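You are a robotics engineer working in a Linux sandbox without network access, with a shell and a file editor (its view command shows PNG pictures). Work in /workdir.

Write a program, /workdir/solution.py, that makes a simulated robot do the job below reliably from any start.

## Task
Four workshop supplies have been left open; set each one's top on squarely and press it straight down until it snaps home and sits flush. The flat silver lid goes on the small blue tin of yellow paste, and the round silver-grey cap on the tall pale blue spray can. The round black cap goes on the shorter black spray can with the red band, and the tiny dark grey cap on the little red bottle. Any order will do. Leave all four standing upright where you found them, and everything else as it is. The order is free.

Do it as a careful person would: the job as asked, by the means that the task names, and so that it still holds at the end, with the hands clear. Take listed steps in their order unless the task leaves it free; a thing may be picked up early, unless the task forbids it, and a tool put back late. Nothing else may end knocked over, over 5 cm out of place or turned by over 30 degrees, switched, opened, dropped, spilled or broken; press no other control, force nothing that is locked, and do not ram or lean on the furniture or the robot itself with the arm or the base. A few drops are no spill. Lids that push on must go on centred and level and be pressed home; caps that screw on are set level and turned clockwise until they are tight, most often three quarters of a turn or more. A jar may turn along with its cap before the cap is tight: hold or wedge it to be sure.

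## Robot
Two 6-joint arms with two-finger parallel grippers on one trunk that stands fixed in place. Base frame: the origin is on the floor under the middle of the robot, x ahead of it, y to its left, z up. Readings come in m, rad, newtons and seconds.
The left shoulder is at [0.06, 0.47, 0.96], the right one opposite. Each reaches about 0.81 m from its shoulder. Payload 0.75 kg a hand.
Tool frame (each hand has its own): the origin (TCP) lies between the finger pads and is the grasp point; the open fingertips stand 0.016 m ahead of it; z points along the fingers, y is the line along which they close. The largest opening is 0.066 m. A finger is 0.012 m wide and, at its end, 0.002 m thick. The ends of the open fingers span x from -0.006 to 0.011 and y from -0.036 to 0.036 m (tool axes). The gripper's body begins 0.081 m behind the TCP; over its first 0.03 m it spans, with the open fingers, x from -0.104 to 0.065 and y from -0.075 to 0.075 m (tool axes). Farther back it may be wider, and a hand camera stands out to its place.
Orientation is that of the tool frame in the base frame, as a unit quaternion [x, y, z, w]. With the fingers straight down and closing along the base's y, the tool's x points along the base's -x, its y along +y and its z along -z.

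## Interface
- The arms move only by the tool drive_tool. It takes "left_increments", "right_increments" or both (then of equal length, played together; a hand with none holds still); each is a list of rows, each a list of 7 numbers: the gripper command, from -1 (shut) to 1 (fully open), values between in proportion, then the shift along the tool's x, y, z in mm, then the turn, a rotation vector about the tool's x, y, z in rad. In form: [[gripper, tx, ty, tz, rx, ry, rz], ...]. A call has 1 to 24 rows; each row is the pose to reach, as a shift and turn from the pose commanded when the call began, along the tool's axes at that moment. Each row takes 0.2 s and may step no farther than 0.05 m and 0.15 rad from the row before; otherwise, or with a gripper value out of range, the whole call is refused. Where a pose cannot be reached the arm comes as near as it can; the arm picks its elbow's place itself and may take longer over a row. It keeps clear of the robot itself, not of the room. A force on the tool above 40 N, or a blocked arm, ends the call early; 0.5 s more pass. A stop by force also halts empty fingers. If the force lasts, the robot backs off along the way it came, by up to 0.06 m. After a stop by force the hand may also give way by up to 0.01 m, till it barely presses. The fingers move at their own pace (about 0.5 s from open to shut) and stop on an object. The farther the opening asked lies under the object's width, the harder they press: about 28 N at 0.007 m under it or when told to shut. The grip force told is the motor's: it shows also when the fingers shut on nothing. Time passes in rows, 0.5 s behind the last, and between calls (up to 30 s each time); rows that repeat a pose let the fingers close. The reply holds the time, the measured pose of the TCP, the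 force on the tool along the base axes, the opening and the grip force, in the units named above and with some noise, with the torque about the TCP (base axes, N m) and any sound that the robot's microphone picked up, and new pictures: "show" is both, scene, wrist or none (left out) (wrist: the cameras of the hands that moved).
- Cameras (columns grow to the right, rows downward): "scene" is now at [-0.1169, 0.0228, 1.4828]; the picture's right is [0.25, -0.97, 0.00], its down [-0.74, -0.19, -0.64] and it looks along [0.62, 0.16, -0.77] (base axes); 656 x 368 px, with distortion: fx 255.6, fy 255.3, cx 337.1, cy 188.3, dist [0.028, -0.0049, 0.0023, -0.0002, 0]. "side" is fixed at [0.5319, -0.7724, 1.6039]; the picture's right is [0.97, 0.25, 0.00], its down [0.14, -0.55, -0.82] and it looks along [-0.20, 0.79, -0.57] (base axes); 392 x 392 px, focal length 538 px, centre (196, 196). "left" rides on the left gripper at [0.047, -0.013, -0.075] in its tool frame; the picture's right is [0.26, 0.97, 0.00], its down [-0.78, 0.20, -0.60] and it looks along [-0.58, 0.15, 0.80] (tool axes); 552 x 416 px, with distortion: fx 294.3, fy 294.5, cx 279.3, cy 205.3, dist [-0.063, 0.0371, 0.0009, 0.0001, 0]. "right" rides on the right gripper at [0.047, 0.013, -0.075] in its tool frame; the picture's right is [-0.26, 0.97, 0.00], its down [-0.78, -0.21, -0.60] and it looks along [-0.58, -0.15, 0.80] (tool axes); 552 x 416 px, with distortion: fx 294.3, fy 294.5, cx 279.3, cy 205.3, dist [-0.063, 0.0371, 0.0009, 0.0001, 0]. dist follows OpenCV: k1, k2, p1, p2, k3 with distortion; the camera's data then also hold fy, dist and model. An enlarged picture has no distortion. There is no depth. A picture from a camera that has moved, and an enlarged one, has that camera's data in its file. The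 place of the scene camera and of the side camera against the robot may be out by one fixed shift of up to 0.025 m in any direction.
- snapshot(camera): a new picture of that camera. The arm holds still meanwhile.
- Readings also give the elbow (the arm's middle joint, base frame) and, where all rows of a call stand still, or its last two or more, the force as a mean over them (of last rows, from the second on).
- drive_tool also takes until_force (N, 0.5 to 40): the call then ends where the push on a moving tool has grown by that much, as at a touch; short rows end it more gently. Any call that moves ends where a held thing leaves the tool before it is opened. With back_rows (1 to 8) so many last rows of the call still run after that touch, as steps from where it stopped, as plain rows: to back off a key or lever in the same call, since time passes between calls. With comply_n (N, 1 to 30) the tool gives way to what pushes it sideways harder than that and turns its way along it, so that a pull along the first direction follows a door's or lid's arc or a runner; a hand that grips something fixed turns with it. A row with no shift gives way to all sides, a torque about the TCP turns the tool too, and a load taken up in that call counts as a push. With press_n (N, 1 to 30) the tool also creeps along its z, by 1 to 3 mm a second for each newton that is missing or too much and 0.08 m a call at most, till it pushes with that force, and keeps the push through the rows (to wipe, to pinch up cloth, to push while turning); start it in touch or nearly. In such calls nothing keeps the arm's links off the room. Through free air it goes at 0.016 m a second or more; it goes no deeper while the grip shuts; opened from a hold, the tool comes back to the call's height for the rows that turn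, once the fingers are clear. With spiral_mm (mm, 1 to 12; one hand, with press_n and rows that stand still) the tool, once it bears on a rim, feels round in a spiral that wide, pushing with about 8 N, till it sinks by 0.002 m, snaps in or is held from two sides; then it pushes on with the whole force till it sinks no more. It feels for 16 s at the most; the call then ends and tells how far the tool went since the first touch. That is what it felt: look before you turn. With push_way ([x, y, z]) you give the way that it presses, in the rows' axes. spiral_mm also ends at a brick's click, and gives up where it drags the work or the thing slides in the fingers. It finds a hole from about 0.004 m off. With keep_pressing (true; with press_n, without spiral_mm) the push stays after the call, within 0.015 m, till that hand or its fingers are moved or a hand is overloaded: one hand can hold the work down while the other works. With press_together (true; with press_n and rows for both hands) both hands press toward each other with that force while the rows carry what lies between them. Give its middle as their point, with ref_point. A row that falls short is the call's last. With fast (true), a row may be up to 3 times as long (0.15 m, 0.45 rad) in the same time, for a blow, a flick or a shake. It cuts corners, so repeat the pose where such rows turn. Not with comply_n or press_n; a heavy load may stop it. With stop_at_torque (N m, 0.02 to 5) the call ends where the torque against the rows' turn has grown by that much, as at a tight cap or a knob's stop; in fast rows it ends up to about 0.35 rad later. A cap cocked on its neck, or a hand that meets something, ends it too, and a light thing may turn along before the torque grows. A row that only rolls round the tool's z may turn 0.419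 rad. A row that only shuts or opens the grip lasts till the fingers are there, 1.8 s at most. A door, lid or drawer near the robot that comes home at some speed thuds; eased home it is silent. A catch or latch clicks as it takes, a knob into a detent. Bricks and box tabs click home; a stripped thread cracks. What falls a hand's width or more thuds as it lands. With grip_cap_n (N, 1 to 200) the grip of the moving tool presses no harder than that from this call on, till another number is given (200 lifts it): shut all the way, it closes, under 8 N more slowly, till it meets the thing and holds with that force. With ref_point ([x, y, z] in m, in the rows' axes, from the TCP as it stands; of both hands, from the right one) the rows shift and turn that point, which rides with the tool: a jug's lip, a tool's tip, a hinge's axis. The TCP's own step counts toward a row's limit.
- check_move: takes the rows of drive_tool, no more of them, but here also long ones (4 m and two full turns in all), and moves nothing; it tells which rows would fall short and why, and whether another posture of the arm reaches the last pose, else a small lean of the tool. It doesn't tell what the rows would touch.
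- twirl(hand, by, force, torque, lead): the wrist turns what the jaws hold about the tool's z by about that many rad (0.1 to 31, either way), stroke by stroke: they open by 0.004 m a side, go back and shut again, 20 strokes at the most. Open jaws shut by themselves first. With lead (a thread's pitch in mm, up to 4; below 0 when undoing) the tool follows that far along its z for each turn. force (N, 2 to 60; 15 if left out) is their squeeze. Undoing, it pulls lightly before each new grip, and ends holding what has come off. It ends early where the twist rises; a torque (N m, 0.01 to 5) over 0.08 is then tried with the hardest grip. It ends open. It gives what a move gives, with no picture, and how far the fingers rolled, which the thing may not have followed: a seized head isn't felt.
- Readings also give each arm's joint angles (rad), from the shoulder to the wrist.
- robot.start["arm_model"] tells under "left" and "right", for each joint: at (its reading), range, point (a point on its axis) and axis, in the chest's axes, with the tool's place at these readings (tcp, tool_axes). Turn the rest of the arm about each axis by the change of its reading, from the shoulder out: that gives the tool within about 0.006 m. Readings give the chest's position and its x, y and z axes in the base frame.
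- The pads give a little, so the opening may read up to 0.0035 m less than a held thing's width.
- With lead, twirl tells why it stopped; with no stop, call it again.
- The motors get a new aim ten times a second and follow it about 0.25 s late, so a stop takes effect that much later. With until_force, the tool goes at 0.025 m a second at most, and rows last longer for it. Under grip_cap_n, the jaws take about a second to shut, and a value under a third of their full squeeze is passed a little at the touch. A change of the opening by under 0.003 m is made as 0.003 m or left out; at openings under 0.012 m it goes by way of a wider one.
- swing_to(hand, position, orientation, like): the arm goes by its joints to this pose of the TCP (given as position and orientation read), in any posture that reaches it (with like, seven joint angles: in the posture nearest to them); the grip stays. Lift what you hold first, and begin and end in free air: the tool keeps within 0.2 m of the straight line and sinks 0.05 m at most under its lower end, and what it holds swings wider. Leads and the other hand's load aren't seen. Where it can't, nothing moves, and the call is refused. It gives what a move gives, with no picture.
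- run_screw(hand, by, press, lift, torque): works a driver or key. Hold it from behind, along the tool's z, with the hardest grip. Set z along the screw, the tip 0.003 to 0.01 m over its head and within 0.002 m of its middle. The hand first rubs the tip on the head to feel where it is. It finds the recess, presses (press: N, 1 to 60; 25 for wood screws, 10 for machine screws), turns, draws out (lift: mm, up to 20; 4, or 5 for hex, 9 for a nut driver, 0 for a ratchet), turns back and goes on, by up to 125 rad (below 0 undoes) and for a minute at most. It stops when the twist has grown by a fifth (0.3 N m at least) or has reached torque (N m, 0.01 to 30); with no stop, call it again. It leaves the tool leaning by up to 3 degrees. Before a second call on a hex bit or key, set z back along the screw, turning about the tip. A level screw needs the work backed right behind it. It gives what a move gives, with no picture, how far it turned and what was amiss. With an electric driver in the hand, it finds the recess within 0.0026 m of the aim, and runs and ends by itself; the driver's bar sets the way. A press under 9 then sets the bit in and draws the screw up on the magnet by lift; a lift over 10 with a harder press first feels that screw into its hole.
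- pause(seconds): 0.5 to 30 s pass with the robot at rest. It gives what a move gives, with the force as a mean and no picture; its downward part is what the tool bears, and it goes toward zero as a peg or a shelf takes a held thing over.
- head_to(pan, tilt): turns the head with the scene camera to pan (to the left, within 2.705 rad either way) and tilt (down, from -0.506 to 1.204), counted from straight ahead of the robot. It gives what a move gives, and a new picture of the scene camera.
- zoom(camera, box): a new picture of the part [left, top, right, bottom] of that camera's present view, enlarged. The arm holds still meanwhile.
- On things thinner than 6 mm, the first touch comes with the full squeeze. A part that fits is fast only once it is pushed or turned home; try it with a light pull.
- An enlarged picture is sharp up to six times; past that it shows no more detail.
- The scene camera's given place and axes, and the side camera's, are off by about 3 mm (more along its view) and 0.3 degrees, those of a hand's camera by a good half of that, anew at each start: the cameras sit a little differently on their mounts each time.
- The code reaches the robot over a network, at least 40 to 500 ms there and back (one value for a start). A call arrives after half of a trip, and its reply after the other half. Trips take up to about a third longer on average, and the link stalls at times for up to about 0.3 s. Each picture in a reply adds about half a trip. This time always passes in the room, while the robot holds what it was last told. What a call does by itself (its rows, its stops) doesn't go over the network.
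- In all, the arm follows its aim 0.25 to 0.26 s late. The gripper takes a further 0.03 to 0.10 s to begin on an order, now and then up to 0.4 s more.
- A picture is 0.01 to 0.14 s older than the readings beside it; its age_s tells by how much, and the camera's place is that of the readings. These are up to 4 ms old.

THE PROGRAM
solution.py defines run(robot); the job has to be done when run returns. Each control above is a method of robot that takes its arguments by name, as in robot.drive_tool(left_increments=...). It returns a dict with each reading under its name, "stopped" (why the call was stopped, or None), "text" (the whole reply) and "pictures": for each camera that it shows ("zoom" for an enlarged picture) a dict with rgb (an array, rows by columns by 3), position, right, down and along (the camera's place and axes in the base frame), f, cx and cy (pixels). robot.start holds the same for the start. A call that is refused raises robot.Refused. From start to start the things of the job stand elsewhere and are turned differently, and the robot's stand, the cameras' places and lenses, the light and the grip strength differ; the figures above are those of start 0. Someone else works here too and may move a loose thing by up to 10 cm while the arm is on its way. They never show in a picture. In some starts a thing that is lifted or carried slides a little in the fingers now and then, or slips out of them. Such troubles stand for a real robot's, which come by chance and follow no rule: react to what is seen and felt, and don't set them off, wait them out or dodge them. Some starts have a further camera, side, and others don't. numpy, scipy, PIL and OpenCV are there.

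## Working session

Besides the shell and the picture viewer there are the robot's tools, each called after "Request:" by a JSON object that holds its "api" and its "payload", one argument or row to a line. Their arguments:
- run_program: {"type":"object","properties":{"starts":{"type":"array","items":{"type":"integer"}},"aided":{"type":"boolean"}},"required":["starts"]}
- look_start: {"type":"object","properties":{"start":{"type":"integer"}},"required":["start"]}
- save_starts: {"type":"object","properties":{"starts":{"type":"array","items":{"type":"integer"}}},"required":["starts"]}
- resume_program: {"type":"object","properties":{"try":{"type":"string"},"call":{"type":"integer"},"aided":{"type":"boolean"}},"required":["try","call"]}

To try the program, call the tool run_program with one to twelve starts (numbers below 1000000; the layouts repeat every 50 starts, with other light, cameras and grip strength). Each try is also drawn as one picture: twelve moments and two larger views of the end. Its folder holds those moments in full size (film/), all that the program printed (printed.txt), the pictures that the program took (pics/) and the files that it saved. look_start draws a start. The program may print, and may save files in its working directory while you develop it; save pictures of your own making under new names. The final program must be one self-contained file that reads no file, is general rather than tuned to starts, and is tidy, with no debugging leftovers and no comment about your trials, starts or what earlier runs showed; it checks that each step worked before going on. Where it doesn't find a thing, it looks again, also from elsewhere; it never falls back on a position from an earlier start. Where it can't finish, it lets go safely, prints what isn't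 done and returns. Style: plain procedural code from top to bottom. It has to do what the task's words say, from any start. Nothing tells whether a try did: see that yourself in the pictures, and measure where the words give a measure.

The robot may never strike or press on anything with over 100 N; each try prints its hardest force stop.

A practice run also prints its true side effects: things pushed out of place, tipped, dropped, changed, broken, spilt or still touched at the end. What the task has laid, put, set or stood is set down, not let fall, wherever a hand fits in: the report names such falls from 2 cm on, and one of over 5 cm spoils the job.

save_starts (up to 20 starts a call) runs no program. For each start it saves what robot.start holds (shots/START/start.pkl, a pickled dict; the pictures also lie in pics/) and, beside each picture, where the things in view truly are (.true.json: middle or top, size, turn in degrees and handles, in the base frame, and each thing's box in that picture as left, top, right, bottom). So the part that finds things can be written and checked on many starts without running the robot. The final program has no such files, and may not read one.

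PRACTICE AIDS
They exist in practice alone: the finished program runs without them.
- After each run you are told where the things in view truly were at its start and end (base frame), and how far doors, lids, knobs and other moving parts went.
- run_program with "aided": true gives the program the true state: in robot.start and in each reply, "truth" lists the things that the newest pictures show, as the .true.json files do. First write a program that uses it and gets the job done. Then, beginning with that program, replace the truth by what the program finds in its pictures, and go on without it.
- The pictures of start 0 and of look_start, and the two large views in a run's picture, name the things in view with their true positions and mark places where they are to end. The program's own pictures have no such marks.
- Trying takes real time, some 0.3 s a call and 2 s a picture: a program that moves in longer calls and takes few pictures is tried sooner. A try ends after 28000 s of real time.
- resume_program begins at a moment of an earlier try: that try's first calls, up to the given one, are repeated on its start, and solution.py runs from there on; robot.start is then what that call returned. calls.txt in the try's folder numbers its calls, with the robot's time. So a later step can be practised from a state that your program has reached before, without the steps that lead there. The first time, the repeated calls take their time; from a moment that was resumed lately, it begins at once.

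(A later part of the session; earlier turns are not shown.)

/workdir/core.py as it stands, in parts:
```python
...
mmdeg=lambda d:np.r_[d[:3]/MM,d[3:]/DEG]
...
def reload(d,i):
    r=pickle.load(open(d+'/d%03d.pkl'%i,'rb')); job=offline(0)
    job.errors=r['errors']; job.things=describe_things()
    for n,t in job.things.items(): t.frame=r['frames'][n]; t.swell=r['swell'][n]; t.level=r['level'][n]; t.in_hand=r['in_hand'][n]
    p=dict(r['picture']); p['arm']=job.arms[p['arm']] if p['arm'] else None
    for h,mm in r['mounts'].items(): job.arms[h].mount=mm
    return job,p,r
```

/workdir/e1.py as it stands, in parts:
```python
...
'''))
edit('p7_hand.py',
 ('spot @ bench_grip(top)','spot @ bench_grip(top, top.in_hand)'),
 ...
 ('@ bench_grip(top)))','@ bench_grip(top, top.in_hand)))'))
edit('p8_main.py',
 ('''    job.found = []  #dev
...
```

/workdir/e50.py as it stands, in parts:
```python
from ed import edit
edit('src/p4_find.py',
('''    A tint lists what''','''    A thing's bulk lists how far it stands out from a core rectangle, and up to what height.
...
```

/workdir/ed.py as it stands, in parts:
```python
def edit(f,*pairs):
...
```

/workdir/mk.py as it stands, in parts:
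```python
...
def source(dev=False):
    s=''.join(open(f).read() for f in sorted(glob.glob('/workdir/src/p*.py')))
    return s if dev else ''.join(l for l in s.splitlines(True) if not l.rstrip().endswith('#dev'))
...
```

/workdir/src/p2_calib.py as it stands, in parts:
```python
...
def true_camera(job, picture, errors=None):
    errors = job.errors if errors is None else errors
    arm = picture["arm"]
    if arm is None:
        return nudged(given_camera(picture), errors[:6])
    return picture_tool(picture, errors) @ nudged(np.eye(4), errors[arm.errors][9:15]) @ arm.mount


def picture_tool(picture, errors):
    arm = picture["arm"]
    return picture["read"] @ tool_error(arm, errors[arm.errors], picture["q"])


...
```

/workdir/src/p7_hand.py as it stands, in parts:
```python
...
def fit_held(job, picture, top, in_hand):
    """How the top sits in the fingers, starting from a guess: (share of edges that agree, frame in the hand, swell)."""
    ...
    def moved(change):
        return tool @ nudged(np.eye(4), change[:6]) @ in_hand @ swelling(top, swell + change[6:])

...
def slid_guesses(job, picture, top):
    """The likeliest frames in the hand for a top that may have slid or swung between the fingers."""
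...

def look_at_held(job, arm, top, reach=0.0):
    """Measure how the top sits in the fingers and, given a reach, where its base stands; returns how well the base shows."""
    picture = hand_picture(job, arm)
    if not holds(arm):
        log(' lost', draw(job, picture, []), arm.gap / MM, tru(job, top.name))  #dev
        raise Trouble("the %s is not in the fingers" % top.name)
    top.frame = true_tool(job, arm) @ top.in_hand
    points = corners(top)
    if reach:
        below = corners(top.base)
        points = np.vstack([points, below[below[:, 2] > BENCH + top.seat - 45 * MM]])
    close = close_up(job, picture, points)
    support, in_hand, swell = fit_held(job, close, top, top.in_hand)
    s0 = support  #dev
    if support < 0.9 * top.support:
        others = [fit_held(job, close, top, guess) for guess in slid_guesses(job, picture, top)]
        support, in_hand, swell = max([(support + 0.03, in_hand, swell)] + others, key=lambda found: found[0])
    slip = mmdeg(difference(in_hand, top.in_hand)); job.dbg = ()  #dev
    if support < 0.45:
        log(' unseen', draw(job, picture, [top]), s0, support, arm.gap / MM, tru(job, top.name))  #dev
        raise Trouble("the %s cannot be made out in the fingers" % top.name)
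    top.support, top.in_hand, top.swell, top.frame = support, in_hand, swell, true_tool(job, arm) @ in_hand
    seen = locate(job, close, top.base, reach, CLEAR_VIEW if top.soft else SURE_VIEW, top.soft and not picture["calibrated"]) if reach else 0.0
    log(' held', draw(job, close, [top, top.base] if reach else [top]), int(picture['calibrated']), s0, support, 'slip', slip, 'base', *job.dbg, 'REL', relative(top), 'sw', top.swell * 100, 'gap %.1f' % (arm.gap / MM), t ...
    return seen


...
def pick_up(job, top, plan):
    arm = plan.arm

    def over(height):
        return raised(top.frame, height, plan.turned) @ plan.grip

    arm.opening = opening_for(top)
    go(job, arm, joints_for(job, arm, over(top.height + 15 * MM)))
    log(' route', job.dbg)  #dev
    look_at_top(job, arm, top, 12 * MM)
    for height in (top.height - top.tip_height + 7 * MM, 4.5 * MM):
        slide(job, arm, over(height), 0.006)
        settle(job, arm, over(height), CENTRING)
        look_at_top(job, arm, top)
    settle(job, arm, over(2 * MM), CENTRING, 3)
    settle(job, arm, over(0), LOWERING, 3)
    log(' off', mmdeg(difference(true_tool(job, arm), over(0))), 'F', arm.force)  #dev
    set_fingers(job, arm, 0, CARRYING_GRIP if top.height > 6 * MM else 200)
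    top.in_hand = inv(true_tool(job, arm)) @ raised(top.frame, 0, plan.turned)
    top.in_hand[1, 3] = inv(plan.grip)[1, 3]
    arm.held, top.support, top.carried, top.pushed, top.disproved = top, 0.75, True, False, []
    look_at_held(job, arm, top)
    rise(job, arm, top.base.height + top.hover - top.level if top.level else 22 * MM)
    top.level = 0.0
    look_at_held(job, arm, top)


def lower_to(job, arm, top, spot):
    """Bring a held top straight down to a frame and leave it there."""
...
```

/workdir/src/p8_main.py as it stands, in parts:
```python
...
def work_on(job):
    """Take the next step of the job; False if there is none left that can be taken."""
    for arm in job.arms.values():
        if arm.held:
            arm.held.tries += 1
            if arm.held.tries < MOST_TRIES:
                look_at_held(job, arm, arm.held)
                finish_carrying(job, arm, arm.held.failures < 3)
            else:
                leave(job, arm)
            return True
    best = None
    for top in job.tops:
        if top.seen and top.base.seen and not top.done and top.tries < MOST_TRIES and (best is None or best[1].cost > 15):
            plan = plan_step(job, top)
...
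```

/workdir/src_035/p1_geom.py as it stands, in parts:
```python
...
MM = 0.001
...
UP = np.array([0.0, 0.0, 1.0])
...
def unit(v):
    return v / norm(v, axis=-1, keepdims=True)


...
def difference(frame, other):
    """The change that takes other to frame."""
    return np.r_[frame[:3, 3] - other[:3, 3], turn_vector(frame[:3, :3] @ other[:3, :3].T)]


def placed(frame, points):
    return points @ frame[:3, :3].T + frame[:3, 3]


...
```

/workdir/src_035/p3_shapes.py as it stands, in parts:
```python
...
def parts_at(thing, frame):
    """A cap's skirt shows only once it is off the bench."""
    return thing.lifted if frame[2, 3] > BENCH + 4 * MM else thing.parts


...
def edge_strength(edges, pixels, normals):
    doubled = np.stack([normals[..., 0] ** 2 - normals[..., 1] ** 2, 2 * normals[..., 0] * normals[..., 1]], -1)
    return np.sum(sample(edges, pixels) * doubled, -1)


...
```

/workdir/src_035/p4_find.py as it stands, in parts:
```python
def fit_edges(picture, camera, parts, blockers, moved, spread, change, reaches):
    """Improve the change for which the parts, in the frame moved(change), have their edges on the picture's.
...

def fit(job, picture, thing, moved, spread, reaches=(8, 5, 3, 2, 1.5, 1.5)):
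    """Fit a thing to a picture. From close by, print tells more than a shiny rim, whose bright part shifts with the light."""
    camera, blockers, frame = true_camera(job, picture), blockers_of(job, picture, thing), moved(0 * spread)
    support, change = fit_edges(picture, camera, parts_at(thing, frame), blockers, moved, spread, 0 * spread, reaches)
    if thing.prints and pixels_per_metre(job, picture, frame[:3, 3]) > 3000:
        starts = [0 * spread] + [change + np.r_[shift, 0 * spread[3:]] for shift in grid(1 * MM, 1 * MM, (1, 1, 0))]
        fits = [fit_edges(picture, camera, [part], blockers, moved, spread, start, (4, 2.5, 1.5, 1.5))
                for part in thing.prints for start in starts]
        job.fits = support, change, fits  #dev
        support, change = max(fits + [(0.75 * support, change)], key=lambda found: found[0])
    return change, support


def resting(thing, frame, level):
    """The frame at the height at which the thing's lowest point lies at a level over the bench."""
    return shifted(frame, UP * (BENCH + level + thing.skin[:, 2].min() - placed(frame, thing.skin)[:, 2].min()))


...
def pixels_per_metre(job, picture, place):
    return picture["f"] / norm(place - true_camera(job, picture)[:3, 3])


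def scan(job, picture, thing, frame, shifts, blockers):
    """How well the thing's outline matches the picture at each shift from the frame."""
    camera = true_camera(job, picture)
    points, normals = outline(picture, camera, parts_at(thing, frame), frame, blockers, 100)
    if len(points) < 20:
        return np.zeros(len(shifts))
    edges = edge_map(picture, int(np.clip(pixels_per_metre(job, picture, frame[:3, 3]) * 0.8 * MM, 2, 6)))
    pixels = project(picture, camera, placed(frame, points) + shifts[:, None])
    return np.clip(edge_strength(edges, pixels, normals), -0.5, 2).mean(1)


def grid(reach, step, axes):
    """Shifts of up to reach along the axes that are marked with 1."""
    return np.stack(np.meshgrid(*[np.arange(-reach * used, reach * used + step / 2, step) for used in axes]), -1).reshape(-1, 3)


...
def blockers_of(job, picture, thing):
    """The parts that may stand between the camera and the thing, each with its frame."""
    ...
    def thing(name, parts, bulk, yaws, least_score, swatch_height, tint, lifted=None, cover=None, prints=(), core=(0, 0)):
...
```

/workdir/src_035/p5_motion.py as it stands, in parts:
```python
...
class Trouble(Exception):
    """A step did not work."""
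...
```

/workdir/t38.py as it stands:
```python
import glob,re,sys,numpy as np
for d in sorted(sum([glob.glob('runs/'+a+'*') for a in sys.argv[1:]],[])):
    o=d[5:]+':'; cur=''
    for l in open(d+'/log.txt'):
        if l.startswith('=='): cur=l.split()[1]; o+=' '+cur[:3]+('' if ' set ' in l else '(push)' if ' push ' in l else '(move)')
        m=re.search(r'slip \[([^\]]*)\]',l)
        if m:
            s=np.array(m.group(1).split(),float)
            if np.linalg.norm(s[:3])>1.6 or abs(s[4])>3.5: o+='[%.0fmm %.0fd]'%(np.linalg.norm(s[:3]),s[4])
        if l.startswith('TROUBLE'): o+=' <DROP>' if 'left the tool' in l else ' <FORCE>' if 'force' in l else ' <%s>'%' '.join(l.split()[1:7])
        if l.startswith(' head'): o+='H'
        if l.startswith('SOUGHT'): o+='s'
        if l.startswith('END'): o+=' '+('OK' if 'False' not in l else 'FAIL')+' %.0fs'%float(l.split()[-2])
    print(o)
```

```bash
cd /workdir; python t38.py 036; grep -v "   step" runs/036_start270/log.txt | cut -c1-260 | head -70; grep -A12 "TROUBLE" runs/036_start255/log.txt | cut -c1-220;  grep -B6 -A6 "TROUBLE" runs/036_start261/log.txt | cut -c1-220
```

```text
036_start252: lid tinH bla sil OK 564s
036_start255: lid(move) <DROP> lid tin bla sil[2mm -2d]H OK 633s
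036_start257: lid tin bla silH OK 617s
036_start259: lid tin bla sil OK 721s
036_start261: lid <DROP> lid tin bla sil OK 708s
036_start267: lid tin bla silH OK 584s
036_start268: lid tin[2mm -1d] bla sil OK 560s
036_start270: lid[2mm 0d][15mm 22d][15mm -0d] lid(push) <the lid lies off centre 298.70> lid tin bla silH OK 894s
036_start272: lid lid(push) tin bla silH[2mm 2d] OK 691s
036_start274: lid tin bla silH OK 585s
036_start275: lid tin bla silH OK 560s
036_start278: lid tin bla silH[2mm 3d] OK 575s
  calibrated 5
  calibrated 5
FOUND 1 bluan:0.63 | blaan:0.68 | tinin:0.97 | botle:0.71 | silap:0.80 | blaap:0.86 | lidid:0.96 | tinap:0.89 |
== lid set r-12 p 45 r  0 h  90 c 3.0 t 76
 route 0.89 n23 legs3
 look 2 1 0.92 [ 0.   1.2 -0.  -0.1 -0.  -0.2] [ 497.8 -111.9  900. ] lid:[ 500 -111  902] t0 y-90.0
 look 3 1 0.93 [ 0.4  0.5  0.1  0.  -0.  -0. ] [ 498.2 -111.4  900.1] lid:[ 500 -111  902] t0 y-90.0
 look 4 1 0.94 [-0.2 -0.3 -0.1  0.  -0.   0.1] [ 498.1 -111.6  900. ] lid:[ 500 -111  902] t0 y-90.0
 off [ 0.6 -0.4 -0.9  0.1  1.1  0.3] F [-15.8  -7.1   0.6]
 held 5 1 0.93 0.93 slip [-1.5 -0.2 -0.6  0.1  0.  -0.1] base REL [-192.5   76.7    1.5   -0.2    0.    31.5] sw [-0.  0.] gap 41.0 lid:[ 502 -110  904] t0 y-90.0 tin:[ 694 -187  908] t0 y-121.0
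 held 6 1 0.92 0.92 slip [-0.  -0.   0.1 -0.   0.  -0. ] base REL [-193.5   75.2   23.8   -0.3    0.4   31.4] sw [-0. -0.] gap 41.0 lid:[ 501 -112  926] t0 y-90.0 tin:[ 694 -187  908] t0 y-121.0
 follow tinin:0.65 :0.65 | [-0.1  0.   0.1]
 setting c1.6 h59 r0
 route 1.38 n54 legs3
 held 7 1 0.43 0.99 slip [ 7.2  0.4 13.3 -0.6 22.3  0.9] base 0.98 [-0.5  0.1  0.   0.   0.  -0.1] REL [ 1.7  4.8 24.3 11.8 18.   0.2] sw [-0.  0.] gap 40.8 lid:[ 694 -186  938] t8 y-121.0 tin:[ 694 -187  908] t0 y-121.0
 held 8 0 0.98 0.98 slip [ 0.7  0.2  0.2 -0.2  0.3  0.6] base 0.87 [ 0.5  1.  -0.3 -0.  -0.1  0.1] REL [-1.1 -1.  32.8  0.8 -0.2 -0. ] sw [-0. -0.] gap 40.8 lid:[ 689 -195  945] t14 y-121.0 tin:[ 694 -187  908] t0 y-121.0
 held 9 1 1.00 1.00 slip [ 0.  -0.1 -0.   0.1  0.1 -0.3] base 0.95 [ 0.3  0.   0.2  0.1 -0.   0.1] REL [-0.6 -0.9 25.4 -0.2  0.1 -0.5] sw [-0.  0.] gap 40.8 lid:[ 690 -195  937] t14 y-121.0 tin:[ 694 -187  908] t0 y-121.0
 held 10 0 0.56 0.99 slip [-6.3  0.2 13.4 -0.2 -0.4  0.6] base 0.95 [ 0.5  0.7  0.2  0.  -0.  -0.1] REL [ 7.5 12.4 26.6  0.2 -1.   0.7] sw [-0. -0.] gap 40.8 lid:[ 691 -194  937] t13 y-120.0 tin:[ 694 -187  908] t0 y-121.0
 end 11 False lid:[ 681 -204  919] t0 y-120.0 tin:[ 694 -187  908] t0 y-121.0
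FOUND 12 lidid:0.71 ^:0.51 ^:0.88 /:1.00 | bluan:0.65 :0.65 | blaan:0.68 :0.68 | botle:0.72 :0.72 | silap:0.81 :0.81 | blaap:0.86 :0.86 | tinap:0.88 :0.88 |
== lid push r  0 p 39 r  0 h  25 c 0.4 t 256
 look 13 1 0.94 [ 0.2  0.  -0.  -0.  -0.  -0. ] [ 678.7 -205.4  917.3] lid:[ 681 -204  919] t0 y-120.0
 lies [-14.5 -19.5  17.3   0.1   0.1   1.2]
TROUBLE the lid lies off centre 298.70 [0.066, 0.0558]
FOUND 14 lidid:0.71 ^:0.88 ^:0.88 | bluan:0.65 :0.65 | blaan:0.68 :0.68 | botle:0.72 :0.72 | silap:0.80 :0.80 | blaap:0.86 :0.86 | tinap:0.89 :0.89 |
== lid set r-12 p 45 r  0 h  60 c 3.6 t 313
 route 1.15 n13 legs3
 look 15 1 0.92 [ 0.9  1.1 -0.2 -0.1  0.   0.1] [ 679.1 -205.7  917.1] lid:[ 681 -204  919] t0 y-120.0
 look 16 1 0.93 [ 0.1  0.2  0.1  0.  -0.   0. ] [ 679.1 -205.5  917.3] lid:[ 681 -204  919] t0 y-120.0
 look 17 1 0.93 [-0.2 -0.4 -0.2 -0.   0.  -0.1] [ 678.9 -205.9  917.1] lid:[ 681 -204  919] t0 y-120.0
 off [ 0.4 -0.2 -1.6  0.1  0.8  0.8] F [-6.5 -0.8  1.8]
 held 18 1 0.93 0.93 slip [-1.4 -0.3 -0.7 -0.1 -0.  -0.1] base REL [-13.7 -19.7  18.4   0.    0.1   1.3] sw [-0.  0.] gap 41.0 lid:[ 682 -204  921] t0 y-120.0 tin:[ 694 -187  908] t0 y-121.0
 held 19 1 0.92 0.92 slip [-0.  -0.   0.  -0.1 -0.  -0. ] base REL [-13.7 -20.2  38.4  -0.7  -0.    1.2] sw [-0. -0.] gap 41.0 lid:[ 682 -205  941] t1 y-120.0 tin:[ 694 -187  908] t0 y-121.0
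 follow tinin:0.49 :0.00 !| [0. 0. 0.]
 setting c2.1 h59 r0
 route 1.01 n37 legs2
 held 20 1 0.91 0.91 slip [ 0.  0.  0. -0. -0. -0.] base 0.98 [-1.  -1.6 -0.  -0.   0.1 -0.1] REL [ 1.4  1.4 38.3 -0.1 -0.2  0.2] sw [-0. -0.] gap 41.0 lid:[ 696 -185  941] t0 y-121.0 tin:[ 694 -187  908] t0 y-121.0
 held 21 1 0.92 0.92 slip [-0. -0.  0. -0.  0.  0.] base 0.97 [-0.1 -0.1 -0.1 -0.  -0.  -0. ] REL [ 0.1  0.  33.3 -0.6 -0.  -0.4] sw [-0. -0.] gap 41.0 lid:[ 694 -186  935] t1 y-122.0 tin:[ 694 -187  908] t0 y-121.0
 held 22 1 0.93 0.93 slip [-0.  0.  0. -0.  0.  0.] base 0.97 [ 0.1  0.1  0.3 -0.  -0.  -0. ] REL [-0.3  0.1 24.4  0.5 -0.   0.7] sw [-0. -0.] gap 41.0 lid:[ 694 -186  927] t0 y-121.0 tin:[ 694 -187  908] t0 y-121.0
   EVENT 434.50 snap None
 end 23 True lid:[ 694 -186  920] t0 y-121.0 tin:[ 694 -186  908] t0 y-121.0
FOUND 24 lidid:0.71 ^:0.88 ^:0.88 | bluan:0.65 :0.65 | blaan:0.68 :0.68 | botle:0.72 :0.72 | silap:0.80 :0.80 | blaap:0.86 :0.86 | tinap:0.89 :0.89 |
== tiny cap set l  0 p 15 r  0 h -40 c 0.0 t 453
 route 0.65 n40 legs2
 look 25 1 0.92 [ 0.1 -0.1  0.3  0.  -0.   0. ] [498.3 238.5 900.2] tiny cap:[500 239 907] t0 y-90.0
 look 26 1 0.90 [ 0.1  0.1 -0.  -0.   0.  -0. ] [498.4 238.6 900.2] tiny cap:[500 239 907] t0 y-90.0
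 look 27 1 0.88 [ 0.1  0.1 -0.   0.   0.   0. ] [498.6 238.8 900.2] tiny cap:[500 239 907] t0 y-90.0
 off [-0.4  0.3 -0.7  0.2 -0.4  0.1] F [ 3.6 -1.9  6.6]
 held 28 1 0.82 0.82 slip [ 0.3  0.   0.1 -0.6 -0.3  0.2] base REL [ 25.5 -67.7   0.1  -0.5  -0.4   0. ] sw [ 0. -0.] gap 15.3 tiny cap:[500 239 907] t1 y-92.0 bottle:[474 306 925] t0 y175.0
 held 29 1 0.86 0.86 slip [-0.  -0.   0.   0.1  0.   0. ] base REL [ 24.4 -67.6  21.4  -0.5  -0.3   0. ] sw [-0.  0.] gap 15.3 tiny cap:[499 239 928] t1 y-93.0 bottle:[474 306 925] t0 y175.0
 follow botle:0.75 :0.75 | [-0.4 -0.2 -0. ]
 setting c0.0 h342 r0
 route 0.47 n16 legs2
 held 30 1 0.92 0.92 slip [-0.  -0.1  0.1  0.2  0.  -0. ] base 0.80 [-0.3 -0.9 -0.4  0.1 -0.  -6.1] REL [ 1.7  0.8 72.   0.1 -0.1  0. ] sw [-0.  0.] gap 15.3 tiny cap:[476 307 978] t0 y-71.0 bottle:[474 306 925] t0 y175.0
 held 31 1 0.89 0.89 slip [ 0.   0.  -0.  -0.   0.1  0. ] base 0.77 [ 0.   0.   0.4  0.  -0.   1.2] REL [-0.1  0.7 64.5  0.2 -0.2  0. ] sw [-0.  0.] gap 15.3 tiny cap:[474 307 971] t0 y-77.0 bottle:[474 306 925] t0 y175.0
 held 32 1 0.89 0.89 slip [-0.   0.   0.  -0.  -0.1  0. ] base 0.75 [-0.   0.2  0.1 -0.1  0.   0.4] REL [-0.2 -0.4 51.4 -0.2  0.1  0. ] sw [-0.  0.] gap 15.3 tiny cap:[474 306 959] t0 y-76.0 bottle:[474 306 925] t0 y175.0
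 held 33 1 0.88 0.88 slip [ 0.   0.  -0.1 -0.2  0.1  0. ] base 0.86 [-0.  -0.1 -0.1 -0.  -0.   0. ] REL [-0.5  0.7 45.   0.5 -0.4  0. ] sw [-0.  0.] gap 15.0 tiny cap:[474 307 952] t0 y-76.0 bottle:[474 306 925] t0 y175.0
   EVENT 558.20 snap None
 end 34 True tiny cap:[475 305 947] t0 y-75.0 bottle:[475 305 925] t0 y172.0
FOUND 35 lidid:0.71 ^:0.87 ^:0.87 | tinap:0.62 ^:0.92 ^:0.92 | bluan:0.66 :0.67 | blaan:0.68 :0.68 | silap:0.81 :0.81 | blaap:0.86 :0.86 |
== black cap set l  0 p 57 r  0 h-115 c 0.6 t 574
 route 0.77 n2 legs2
 look 36 1 0.87 [-0.1  0.3  0.   0.1 -0.  -0. ] [498.7 129.9 900.5] black cap:[500 129 919] t0 y-90.0
 look 37 1 0.92 [-0.  -0.2 -0.1 -0.  -0.   0. ] [498.8 129.7 900.4] black cap:[500 129 919] t0 y-90.0
 look 38 1 0.83 [-0.  -1.1 -0.5 -0.  -0.  -0. ] [498.7 128.6 900. ] black cap:[500 129 919] t0 y-90.0
 off [ 0.2 -2.1  0.3 -0.6  0.6  0.4] F [-12.9   4.3   2.2]
 held 39 0 0.86 0.86 slip [ 0.   0.2 -0.5 -0.1 -0.1  0.4] base REL [-163.1  -26.     0.3   -0.4    0.2    0. ] sw [-2.9 -0.2] gap 44.2 black cap:[501 128 919] t0 y-90.0 black can:[664 155 972] t0 y84.0
 held 40 1 0.86 0.86 slip [ 0.1 -0.  -0.1  0.1  0.   0.1] base REL [-162.3  -26.1   26.2   -1.     0.4    0. ] sw [-3.1  0.1] gap 44.2 black cap:[502 128 945] t1 y-90.0 black can:[664 155 972] t0 y84.0
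 follow blaan:0.59 :0.59 | [-0.2  0.1  0.1]
 setting c0.1 h330 r0
TROUBLE the left arm was stopped: stopped in row 9 (left hand): the held thing left the tool; the commanded pose is now the measured one 135.40 [0.0, 0.066]
FOUND 7 lidid:0.94 :0.00 ^:0.00 | bluan:0.61 :0.61 | blaan:0.63 :0.63 | tinin:0.97 :0.97 | botle:0.70 :0.70 | silap:0.78 :0.78 | blaap:0.88 :0.88 | tinap:0.89 :0.89 |
== lid set r  0 p 33 r  0 h 110 c 2.4 t 151
 route 1.09 n31 legs3
 look 8 1 0.96 [-1.   0.5 -0.4 -0.1 -0.1  0.3] [345.6 -36.3 900. ] lid:[350 -34 902] t0 y-70.0
 look 9 1 0.95 [0.  0.6 0.5 0.1 0.  0.1] [345.7 -35.7 900.5] lid:[350 -34 902] t0 y-70.0
 look 10 1 0.95 [ 0.2 -0.5 -0.3 -0.  -0.   0. ] [345.9 -36.2 900.2] lid:[350 -34 902] t0 y-70.0
 off [-0.6  0.5 -0.1 -0.4  0.1  0.8] F [-2.9 -2.8  3.1]
 held 11 1 0.94 0.94 slip [-0.2 -0.2 -0.3 -0.6 -0.3  0.4] base REL [-131.1   84.4    0.7    0.7   -0.   -21.5] sw [-0.  0.] gap 40.8 lid:[349 -34 903] t1 y-70.0 tin:[ 481 -118  908] t0 y-48.0
 held 12 0 0.94 0.94 slip [ 0.   0.  -0.1 -0.3  0.   0.2] base REL [-131.2   83.9   23.5    0.9   -0.   -21.7] sw [0. 0.] gap 40.8 lid:[349 -34 926] t1 y-70.0 tin:[ 481 -118  908] t0 y-48.0
 follow tinin:0.65 :0.00 !| [0. 0. 0.]
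 setting c0.5 h131 r0
 route 1.68 n59 legs2
 off [-0.4  0.4  0.3  0.7  0.5 -0.1] F [ 2.3 -0.2  5.7]
 held 5 1 0.92 0.92 slip [ 0.1 -0.3  0.  -0.1 -0.   0.1] base REL [-147.4  -71.9    0.2    0.1   -0.1  -70.8] sw [-0. -0.] gap 41.0 lid:[ 400 -180  903] t0 y-90.0 tin:[ 547 -109  908] t0 y161.0
 held 6 1 0.92 0.92 slip [-0.   0.   0.  -0.1 -0.   0.1] base REL [-146.3  -72.9   20.9   -0.1    0.3  -70.9] sw [-0. -0.] gap 41.0 lid:[ 401 -181  923] t0 y-90.0 tin:[ 547 -109  908] t0 y161.0
 follow tinin:0.97 :0.97 | [-0.  0.  0.]
 setting c0.4 h341 r0
   EVENT 147.60 None stopped in row 10 (right hand): the held thing left the tool; the commanded pose is now the measured one
TROUBLE the right arm was stopped: stopped in row 10 (right hand): the held thing left the tool; the commanded pose is now the measured one 147.60 [0.066, 0.0]
FOUND 7 lidid:0.94 :0.94 ^:0.02 | bluan:0.72 :0.72 | blaan:0.59 :0.59 | tinin:0.97 :0.97 | botle:0.67 :0.67 | silap:0.79 :0.79 | blaap:0.84 :0.84 | tinap:0.91 :0.91 |
== lid set r  0 p 42 r  0 h  46 c 2.2 t 162
 route 0.84 n19 legs3
 look 8 1 0.91 [ 1.3  0.8 -0.3 -0.1  0.   0.3] [ 442.4 -127.3  900.4] lid:[ 437 -130  902] t0 y-134.0
 look 9 1 0.92 [-0.2 -0.2  0.   0.  -0.   0. ] [ 442.1 -127.4  900.4] lid:[ 437 -130  902] t0 y-134.0
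 look 10 1 0.92 [ 0.2 -0.2 -0.3 -0.   0.   0. ] [ 442.4 -127.6  900.1] lid:[ 437 -130  902] t0 y-134.0
```

```bash
cd /workdir && python dm.py 036_start270 3 1 5 6 7 8 9 10; cat src/p3_shapes.py
```

```text
# ---------------------------------------------------------------- the things' shapes

def ring(z, half_length, half_width, corner):
    angles = (np.arange(32) + 0.5) * np.pi / 16
    way = np.c_[np.cos(angles), np.sin(angles)]
    return np.c_[corner * way + np.sign(way) * (half_length - corner, half_width - corner), np.full(32, z)]


def solid(points):
    """A convex part from points in mm: its faces' planes, and its edges with the two faces beside each."""
    points = np.unique(np.round(points, 9), axis=0) * MM
    hull = ConvexHull(points)
    faces = np.c_[np.repeat(np.arange(hull.nsimplex), 3), hull.neighbors.ravel()]
    ends = hull.simplices[:, [[1, 2], [0, 2], [0, 1]]].reshape(-1, 2)
    flatness = np.prod(hull.equations[faces, :3], 1).sum(1)
    real = (faces[:, 0] < faces[:, 1]) & (flatness < 0.99999)
    return SimpleNamespace(points=points, planes=np.unique(np.round(hull.equations, 7), axis=0),
                           edges=points[ends[real]], sides=hull.equations[faces[real]], sharp=flatness[real] < 0.9)


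def lathe(*profile):
    return solid(np.vstack([ring(z, radius, radius, radius) for radius, z in profile]))


def rounded_box(length, width, low, high, radius):
    rings = []
    for angle in np.linspace(0, np.pi / 2, 7):
        corner, rise = radius * np.sin(angle), radius * (1 - np.cos(angle))
        rings += [ring(z, length / 2 - radius + corner, width / 2 - radius + corner, corner)
                  for z in (low + rise, high - rise)]
    return solid(np.vstack(rings))


def plate(length, width, low, high):
    return solid(np.vstack([ring(z, length / 2, width / 2, 0) for z in (low, high)]))


# The outlines of the letters printed on the lid, as x and y in mm from its middle.
LETTERS = (
    (-16.9, -4.55, -16.9, 4.65, -10.25, 4.65, -10.25, 3.3, -15.1, 3.3, -15.1, 0.4, -10.4, 0.4, -10.4, -1, -15.1, -1, -15.1, -4.55),
    (-8.7, -4.55, -8.7, 4.65, -6.95, 4.65, -6.95, -3.15, -2, -3.15, -2, -4.55),
    (-0.5, 4.65, -0.5, -1.7, 0.15, -3.4, 1.4, -4.35, 3.4, -4.7, 5.4, -4.4, 6.9, -3.2, 7.45, -1.7,
     7.45, 4.65, 5.7, 4.65, 5.7, -1.4, 4.9, -2.9, 3.4, -3.3, 2, -2.9, 1.25, -1.4, 1.25, 4.65),
    (8.6, -4.55, 11.65, 0.35, 8.9, 4.65, 10.7, 4.65, 12.8, 1.45, 14.9, 4.65, 16.7, 4.65, 14, 0.35,
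     17.05, -4.55, 15.15, -4.55, 12.8, -0.85, 10.45, -4.55))


def lettering(way, z):
    """A flat part whose edges are those of the letters, reading one way (1) or the other (-1)."""
    loops = [np.insert(way * np.reshape(letter, (-1, 2)), 2, z, axis=1) * MM for letter in LETTERS]
    part = plate(35, 10, z - 0.05, z)
    part.edges = np.vstack([np.stack([loop, np.roll(loop, 1, 0)], 1) for loop in loops])
    part.sides, part.sharp = np.tile(np.r_[UP, -z * MM], (len(part.edges), 2, 1)), True
    return part


# A finger's sections along the tool's z: z, back and front x, inner and outer y from its pad.
FINGER = np.array([(15.06, -1.19, 9.26, 0.0, 0.2), (-35.0, -18.4, 18.73, 4.6, 24.1), (-70.0, -26.0, 28.0, 7.8, 30.0)])


def finger(side, sections, gap=0.0):
    return solid(np.array([(x, side * (y + gap / 2), z) for z, back, front, inner, outer in sections
                           for x in (back, front) for y in (inner, outer)]))


FINGERS = {side: finger(side, FINGER + (0.6, -0.6, 0.6, -0.5, 1.0)) for side in (-1, 1)}


def parts_at(thing, frame):
    """A cap's skirt shows only once it is off the bench."""
    return thing.lifted if frame[2, 3] > BENCH + 4 * MM else thing.parts


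def hidden(eye, points, part):
    """Which points the part hides from the eye, all in the part's own axes."""
    start = part.planes[:, :3] @ eye + part.planes[:, 3] + 0.2 * MM
    rate = (points - eye) @ part.planes[:, :3].T
    crossing = -start / np.where(rate == 0, 1e-12, rate)
    return np.where(rate < 0, crossing, 0).max(1) < np.minimum(np.where(rate >= 0, crossing, 1).min(1), 1)


def outline(picture, camera, parts, frame, blockers, count):
    """Points (in the parts' axes) on their visible edges, with their normals in the picture.

    Count points are spread over those edges that lie within the picture."""
    eye, edges = placed(inv(frame), camera[:3, 3]), []
    for part in parts:
        facing = (part.sides @ np.r_[eye, 1] > 0).sum(1)
        edges.append(part.edges[(facing == 1) | (facing == 2) & part.sharp])
    edges = np.vstack(edges)
    if not len(edges):
        return np.zeros((0, 3)), np.zeros((0, 2))
    reach = np.r_[0, np.cumsum(norm(np.cross(edges[:, 1] - edges[:, 0], unit(edges[:, 0] - eye)), axis=1))]
    index, share = np.divmod(np.interp((np.arange(6 * count) + 0.5) / (6 * count) * reach[-1], reach, np.arange(len(reach))), 1)
    first, last = edges[index.astype(int)].transpose(1, 0, 2)
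    points = first + share[:, None] * (last - first)
    pixels = project(picture, camera, placed(frame, points))
    along = project(picture, camera, placed(frame, points + 1e-4 * unit(last - first))) - pixels
    seen = np.flatnonzero(in_picture(picture, pixels, 4) & (norm(along, axis=1) > 0))
    seen = seen[::max(round(len(seen) / count), 1)]
    for part, place in [(part, frame) for part in parts] + blockers:
        seen = seen[~hidden(placed(inv(place), camera[:3, 3]), placed(inv(place) @ frame, points[seen]), part)]
    return points[seen], unit(along[seen][:, ::-1] * (1, -1))


# ---------------------------------------------------------------- fitting shapes to pictures

def edge_map(picture, blur=0):
    """Edges as vectors at twice their normal's angle; all clear edges count about alike."""
    maps = picture.setdefault("edges", {})
    if not maps:
        smooth = cv2.GaussianBlur(picture["rgb"].astype(np.float32), (0, 0), 1.1)
        dx, dy = cv2.Sobel(smooth, -1, 1, 0), cv2.Sobel(smooth, -1, 0, 1)
        energy = (dx * dx + dy * dy).sum(2)
        level = cv2.GaussianBlur(energy, (0, 0), 3) + 2 * np.median(energy[::4, ::4]) + 10
        maps[0] = np.dstack([(dx * dx - dy * dy).sum(2), 2 * (dx * dy).sum(2)]) / level[..., None]
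    if blur not in maps:
        maps[blur] = cv2.GaussianBlur(maps[0], (0, 0), blur) * np.sqrt(1 + blur ** 2)
    return maps[blur]


def edge_strength(edges, pixels, normals):
    doubled = np.stack([normals[..., 0] ** 2 - normals[..., 1] ** 2, 2 * normals[..., 0] * normals[..., 1]], -1)
    return np.sum(sample(edges, pixels) * doubled, -1)


def nearest_edges(picture, pixels, normals, reach):
    """How far along each normal the likeliest edge lies (pixels), and how clear it is (0 to 1)."""
    steps = np.arange(-np.ceil(2 * reach) - 1, np.ceil(2 * reach) + 2)
    profile = edge_strength(edge_map(picture), pixels[:, None] + steps[:, None] * normals[:, None], normals[:, None])
    before, here, after = profile[:, :-2], profile[:, 1:-1], profile[:, 2:]
    clear = np.clip(here / 1.5, 0, 1) * (here > before) * (here >= after)
    best = np.arange(len(pixels)), np.argmax(clear * np.exp(-0.5 * (steps[1:-1] / reach) ** 2), 1)
    rest = (after - before)[best] / np.maximum(2 * (2 * here - before - after)[best], 1e-6)
    return steps[1:-1][best[1]] + np.clip(rest, -0.5, 0.5), clear[best]
```

View /workdir/v/a.png

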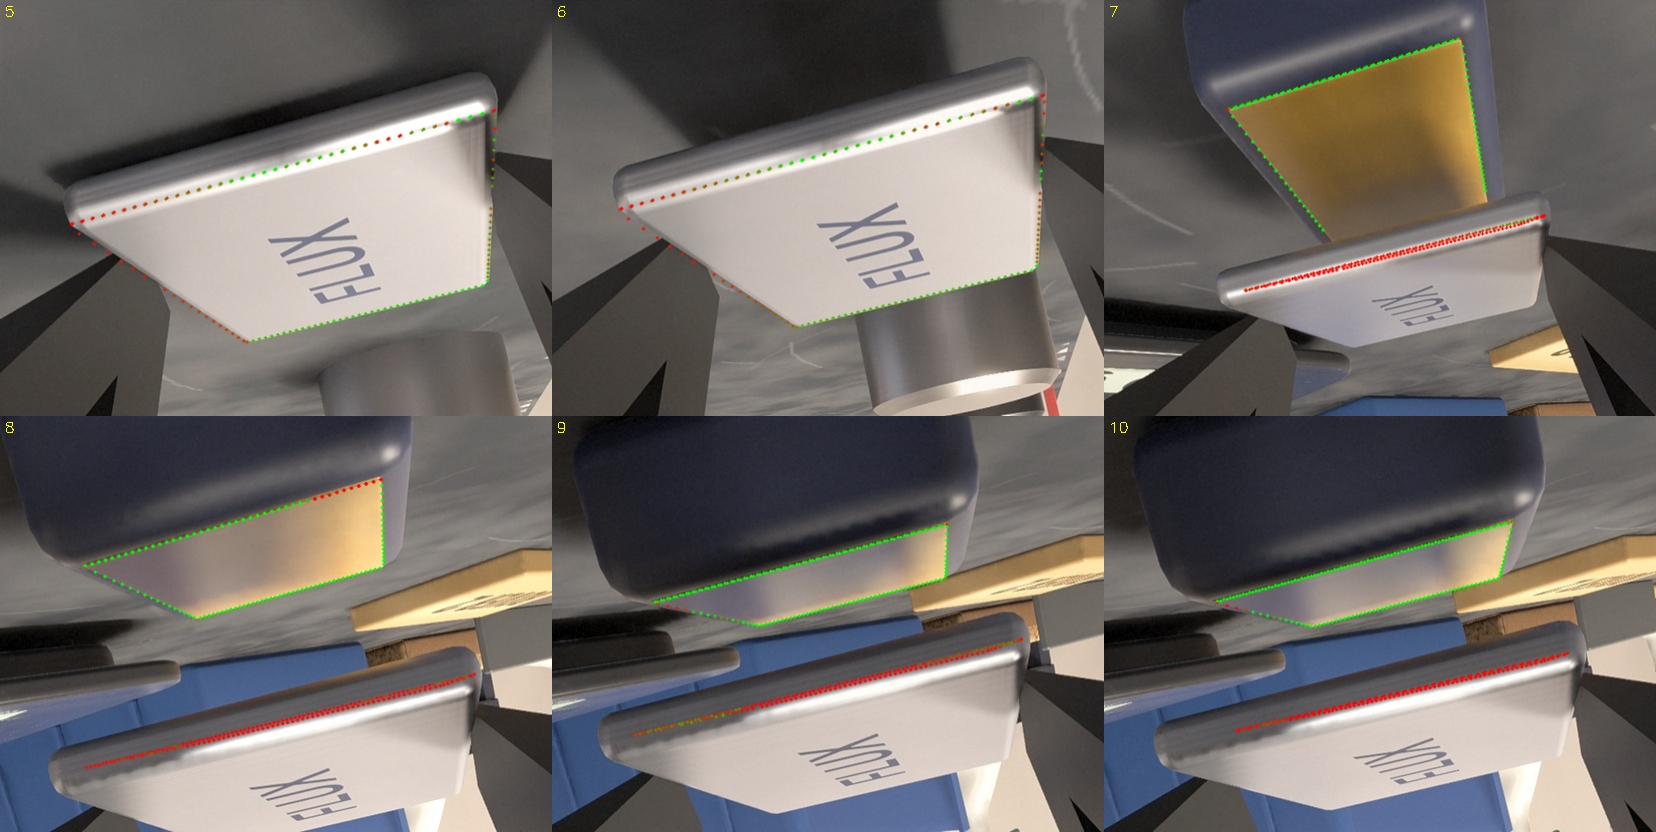

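```bash
cd /workdir && cat > e2.py <<'EOF'
from ed import edit
edit('p4_find.py',
 (('def fit(job','def resting('),'''def face_on(thing, frame, camera):
    """1, or less where a flat thing is seen almost edge on, so that its whole outline would fit any one line."""
    return np.clip(unit(placed(inv(frame), camera[:3, 3]) - UP * thing.height)[2] / 0.12, 0, 1) if thing.prints else 1


def fit(job, picture, thing, moved, spread, reaches=(8, 5, 3, 2, 1.5, 1.5)):
    """Fit a thing to a picture. From close by, print tells more than a shiny rim, whose bright part shifts with the light."""
    camera, blockers, frame = true_camera(job, picture), blockers_of(job, picture, thing), moved(0 * spread)
    fits = [fit_edges(picture, camera, parts_at(thing, frame), blockers, moved, spread, 0 * spread, reaches)]
    if thing.prints and pixels_per_metre(job, picture, frame[:3, 3]) > 3000:
        support, change = fits.pop()
        starts = [0 * spread] + [change + np.r_[shift, 0 * spread[3:]] for shift in grid(1 * MM, 1 * MM, (1, 1, 0))]
        fits = [fit_edges(picture, camera, [part], blockers, moved, spread, start, (4, 2.5, 1.5, 1.5))
                for part in thing.prints for start in starts] + [(0.75 * support, change)]
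    return max(((change, support * face_on(thing, moved(change), camera)) for support, change in fits), key=lambda found: found[1])


'''),
 ('''    return np.clip(edge_strength(edges, pixels, normals), -0.5, 2).mean(1)''','''    return np.clip(edge_strength(edges, pixels, normals), -0.5, 2).mean(1) * face_on(thing, frame, camera)'''))
edit('p7_hand.py',
 ('''def look_at_held(job, arm, top, reach=0.0):
    """Measure how the top sits in the fingers and, given a reach, where its base stands; returns how well the base shows."""
''','''def look_at_held(job, arm, top, reach=0.0, needed=True):
    """Measure how the top sits in the fingers and, given a reach, where its base stands; returns how well the base shows."""
'''),
 ('''        raise Trouble("the %s cannot be made out in the fingers" % top.name)
''','''        if needed:
            raise Trouble("the %s cannot be made out in the fingers" % top.name)
        return 0.0
'''),
 ('''    look_at_held(job, arm, top)
    lower_to(job, arm, top, spot)''','''    look_at_held(job, arm, top, needed=False)
    lower_to(job, arm, top, spot)'''))
edit('p8_main.py',
 ('look_at_held(job, arm, arm.held)','look_at_held(job, arm, arm.held, needed=False)'))
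EOF
python e2.py
cat > t61.py <<'EOF'
import mk
from core import *
exec(compile(mk.source(True),'core_src','exec'))
d='runs/036_start270'
j6,_,_=reload(d,6); ih=j6.things['lid'].in_hand
ims=[]
for i in (7,8,9,10):
    job,p,r=reload(d,i); top=job.things['lid']; top.in_hand=ih
    tool=picture_tool(p,job.errors); top.frame=tool@ih
    s,h,_=fit_held(job,p,top,ih); o='%d first %.2f'%(i,s)
    for g in slid_guesses(job,p,top):
        s,h,_=fit_held(job,p,top,g); f=tool@h
        o+='\n   guess %s -> %.2f slip %s  at %s tilt %.1f el %.2f'%(mmdeg(difference(g,ih)),s,mmdeg(difference(h,ih)),placed(f,UP*.0025)/MM,np.degrees(np.arccos(f[2,2])),unit(placed(inv(f),true_camera(job,p)[:3,3])-UP*.005)[2])
    print(o,'\n   truth',r['truth']['lid']['centre'],r['truth']['lid']['tilt'],'tin',r['truth']['tin']['centre'],job.things['tin'].frame[:3,3])
EOF
OMP_NUM_THREADS=1 python t61.py
```

```text
7 first 0.43
   guess [ 2.  0. -2.  0.  0.  0.] -> 0.47 slip [ 1.82  0.51 -2.05 -0.27  0.76  0.08]  at [ 689.98 -189.17  941.35] tilt 0.5 el 0.28
   guess [  8.58   0.   -11.44  -0.    10.    -0.  ] -> 0.61 slip [  8.59   0.9  -10.95  -0.08   9.57   0.21]  at [ 684.12 -198.14  942.71] tilt 9.3 el 0.14
   guess [-17.85   0.    -0.18   0.   -30.     0.  ] -> 0.51 slip [-17.61   0.22  -0.01  -0.16 -30.03   0.44]  at [ 697.5  -177.62  953.46] tilt 30.3 el 0.63 
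   truth [0.694, -0.186, 0.938] 8 tin [0.694, -0.187, 0.908] [ 0.69 -0.19  0.9 ]
8 first 0.56
   guess [-4.  0.  5.  0.  0.  0.] -> 0.55 slip [-4.26  0.56  4.99 -0.44  0.54  0.29]  at [ 689.17 -191.35  949.19] tilt 21.8 el 0.26
   guess [-17.85   0.     0.82   0.   -30.     0.  ] -> 0.82 slip [-17.25  -0.     1.18  -0.01 -29.53   0.04]  at [ 689.83 -191.32  961.87] tilt 51.9 el 0.63
   guess [-11.46   0.     9.17   0.   -10.     0.  ] -> 0.53 slip [-11.27   0.35   9.34  -0.29 -10.33   0.21]  at [ 692.58 -186.09  953.81] tilt 32.7 el 0.41 
   truth [0.689, -0.195, 0.945] 14 tin [0.694, -0.187, 0.908] [ 0.69 -0.19  0.9 ]
9 first 0.46
   guess [-17.85   0.     1.82   0.   -30.     0.  ] -> 0.31 slip [-18.12  -0.19   1.38   0.15 -30.17  -0.23]  at [ 690.52 -190.67  955.43] tilt 53.0 el 0.64
   guess [14.58  0.    7.56 -0.   10.   -0.  ] -> 0.39 slip [14.68  0.56  7.47 -0.36 10.54  1.19]  at [ 687.57 -194.86  923.64] tilt 12.2 el 0.24
   guess [-14.76   0.     4.1    0.   -20.     0.  ] -> 0.30 slip [-14.57   0.13   4.4   -0.06 -20.04  -0.08]  at [ 691.22 -189.02  951.33] tilt 42.8 el 0.52 
   truth [0.69, -0.195, 0.937] 14 tin [0.694, -0.187, 0.908] [ 0.69 -0.19  0.9 ]
10 first 0.46
   guess [ 1.58  0.    4.56 -0.   10.   -0.  ] -> 0.81 slip [ 1.28 -0.21  4.31 -0.28  9.51  0.38]  at [ 690.62 -192.52  937.62] tilt 13.6 el 0.15
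   guess [-17.85   0.     0.82   0.   -30.     0.  ] -> 0.45 slip [-18.25   0.71   1.2   -0.62 -30.22   1.33]  at [ 691.23 -189.54  955.98] tilt 53.3 el 0.64
   guess [-16.76   0.     6.1    0.   -20.     0.  ] -> 0.44 slip [-17.26   0.6    6.36  -0.27 -20.3   -0.22]  at [ 693.67 -185.5   953.49] tilt 43.4 el 0.52 
   truth [0.691, -0.194, 0.937] 13 tin [0.694, -0.187, 0.908] [ 0.69 -0.19  0.9 ]
```

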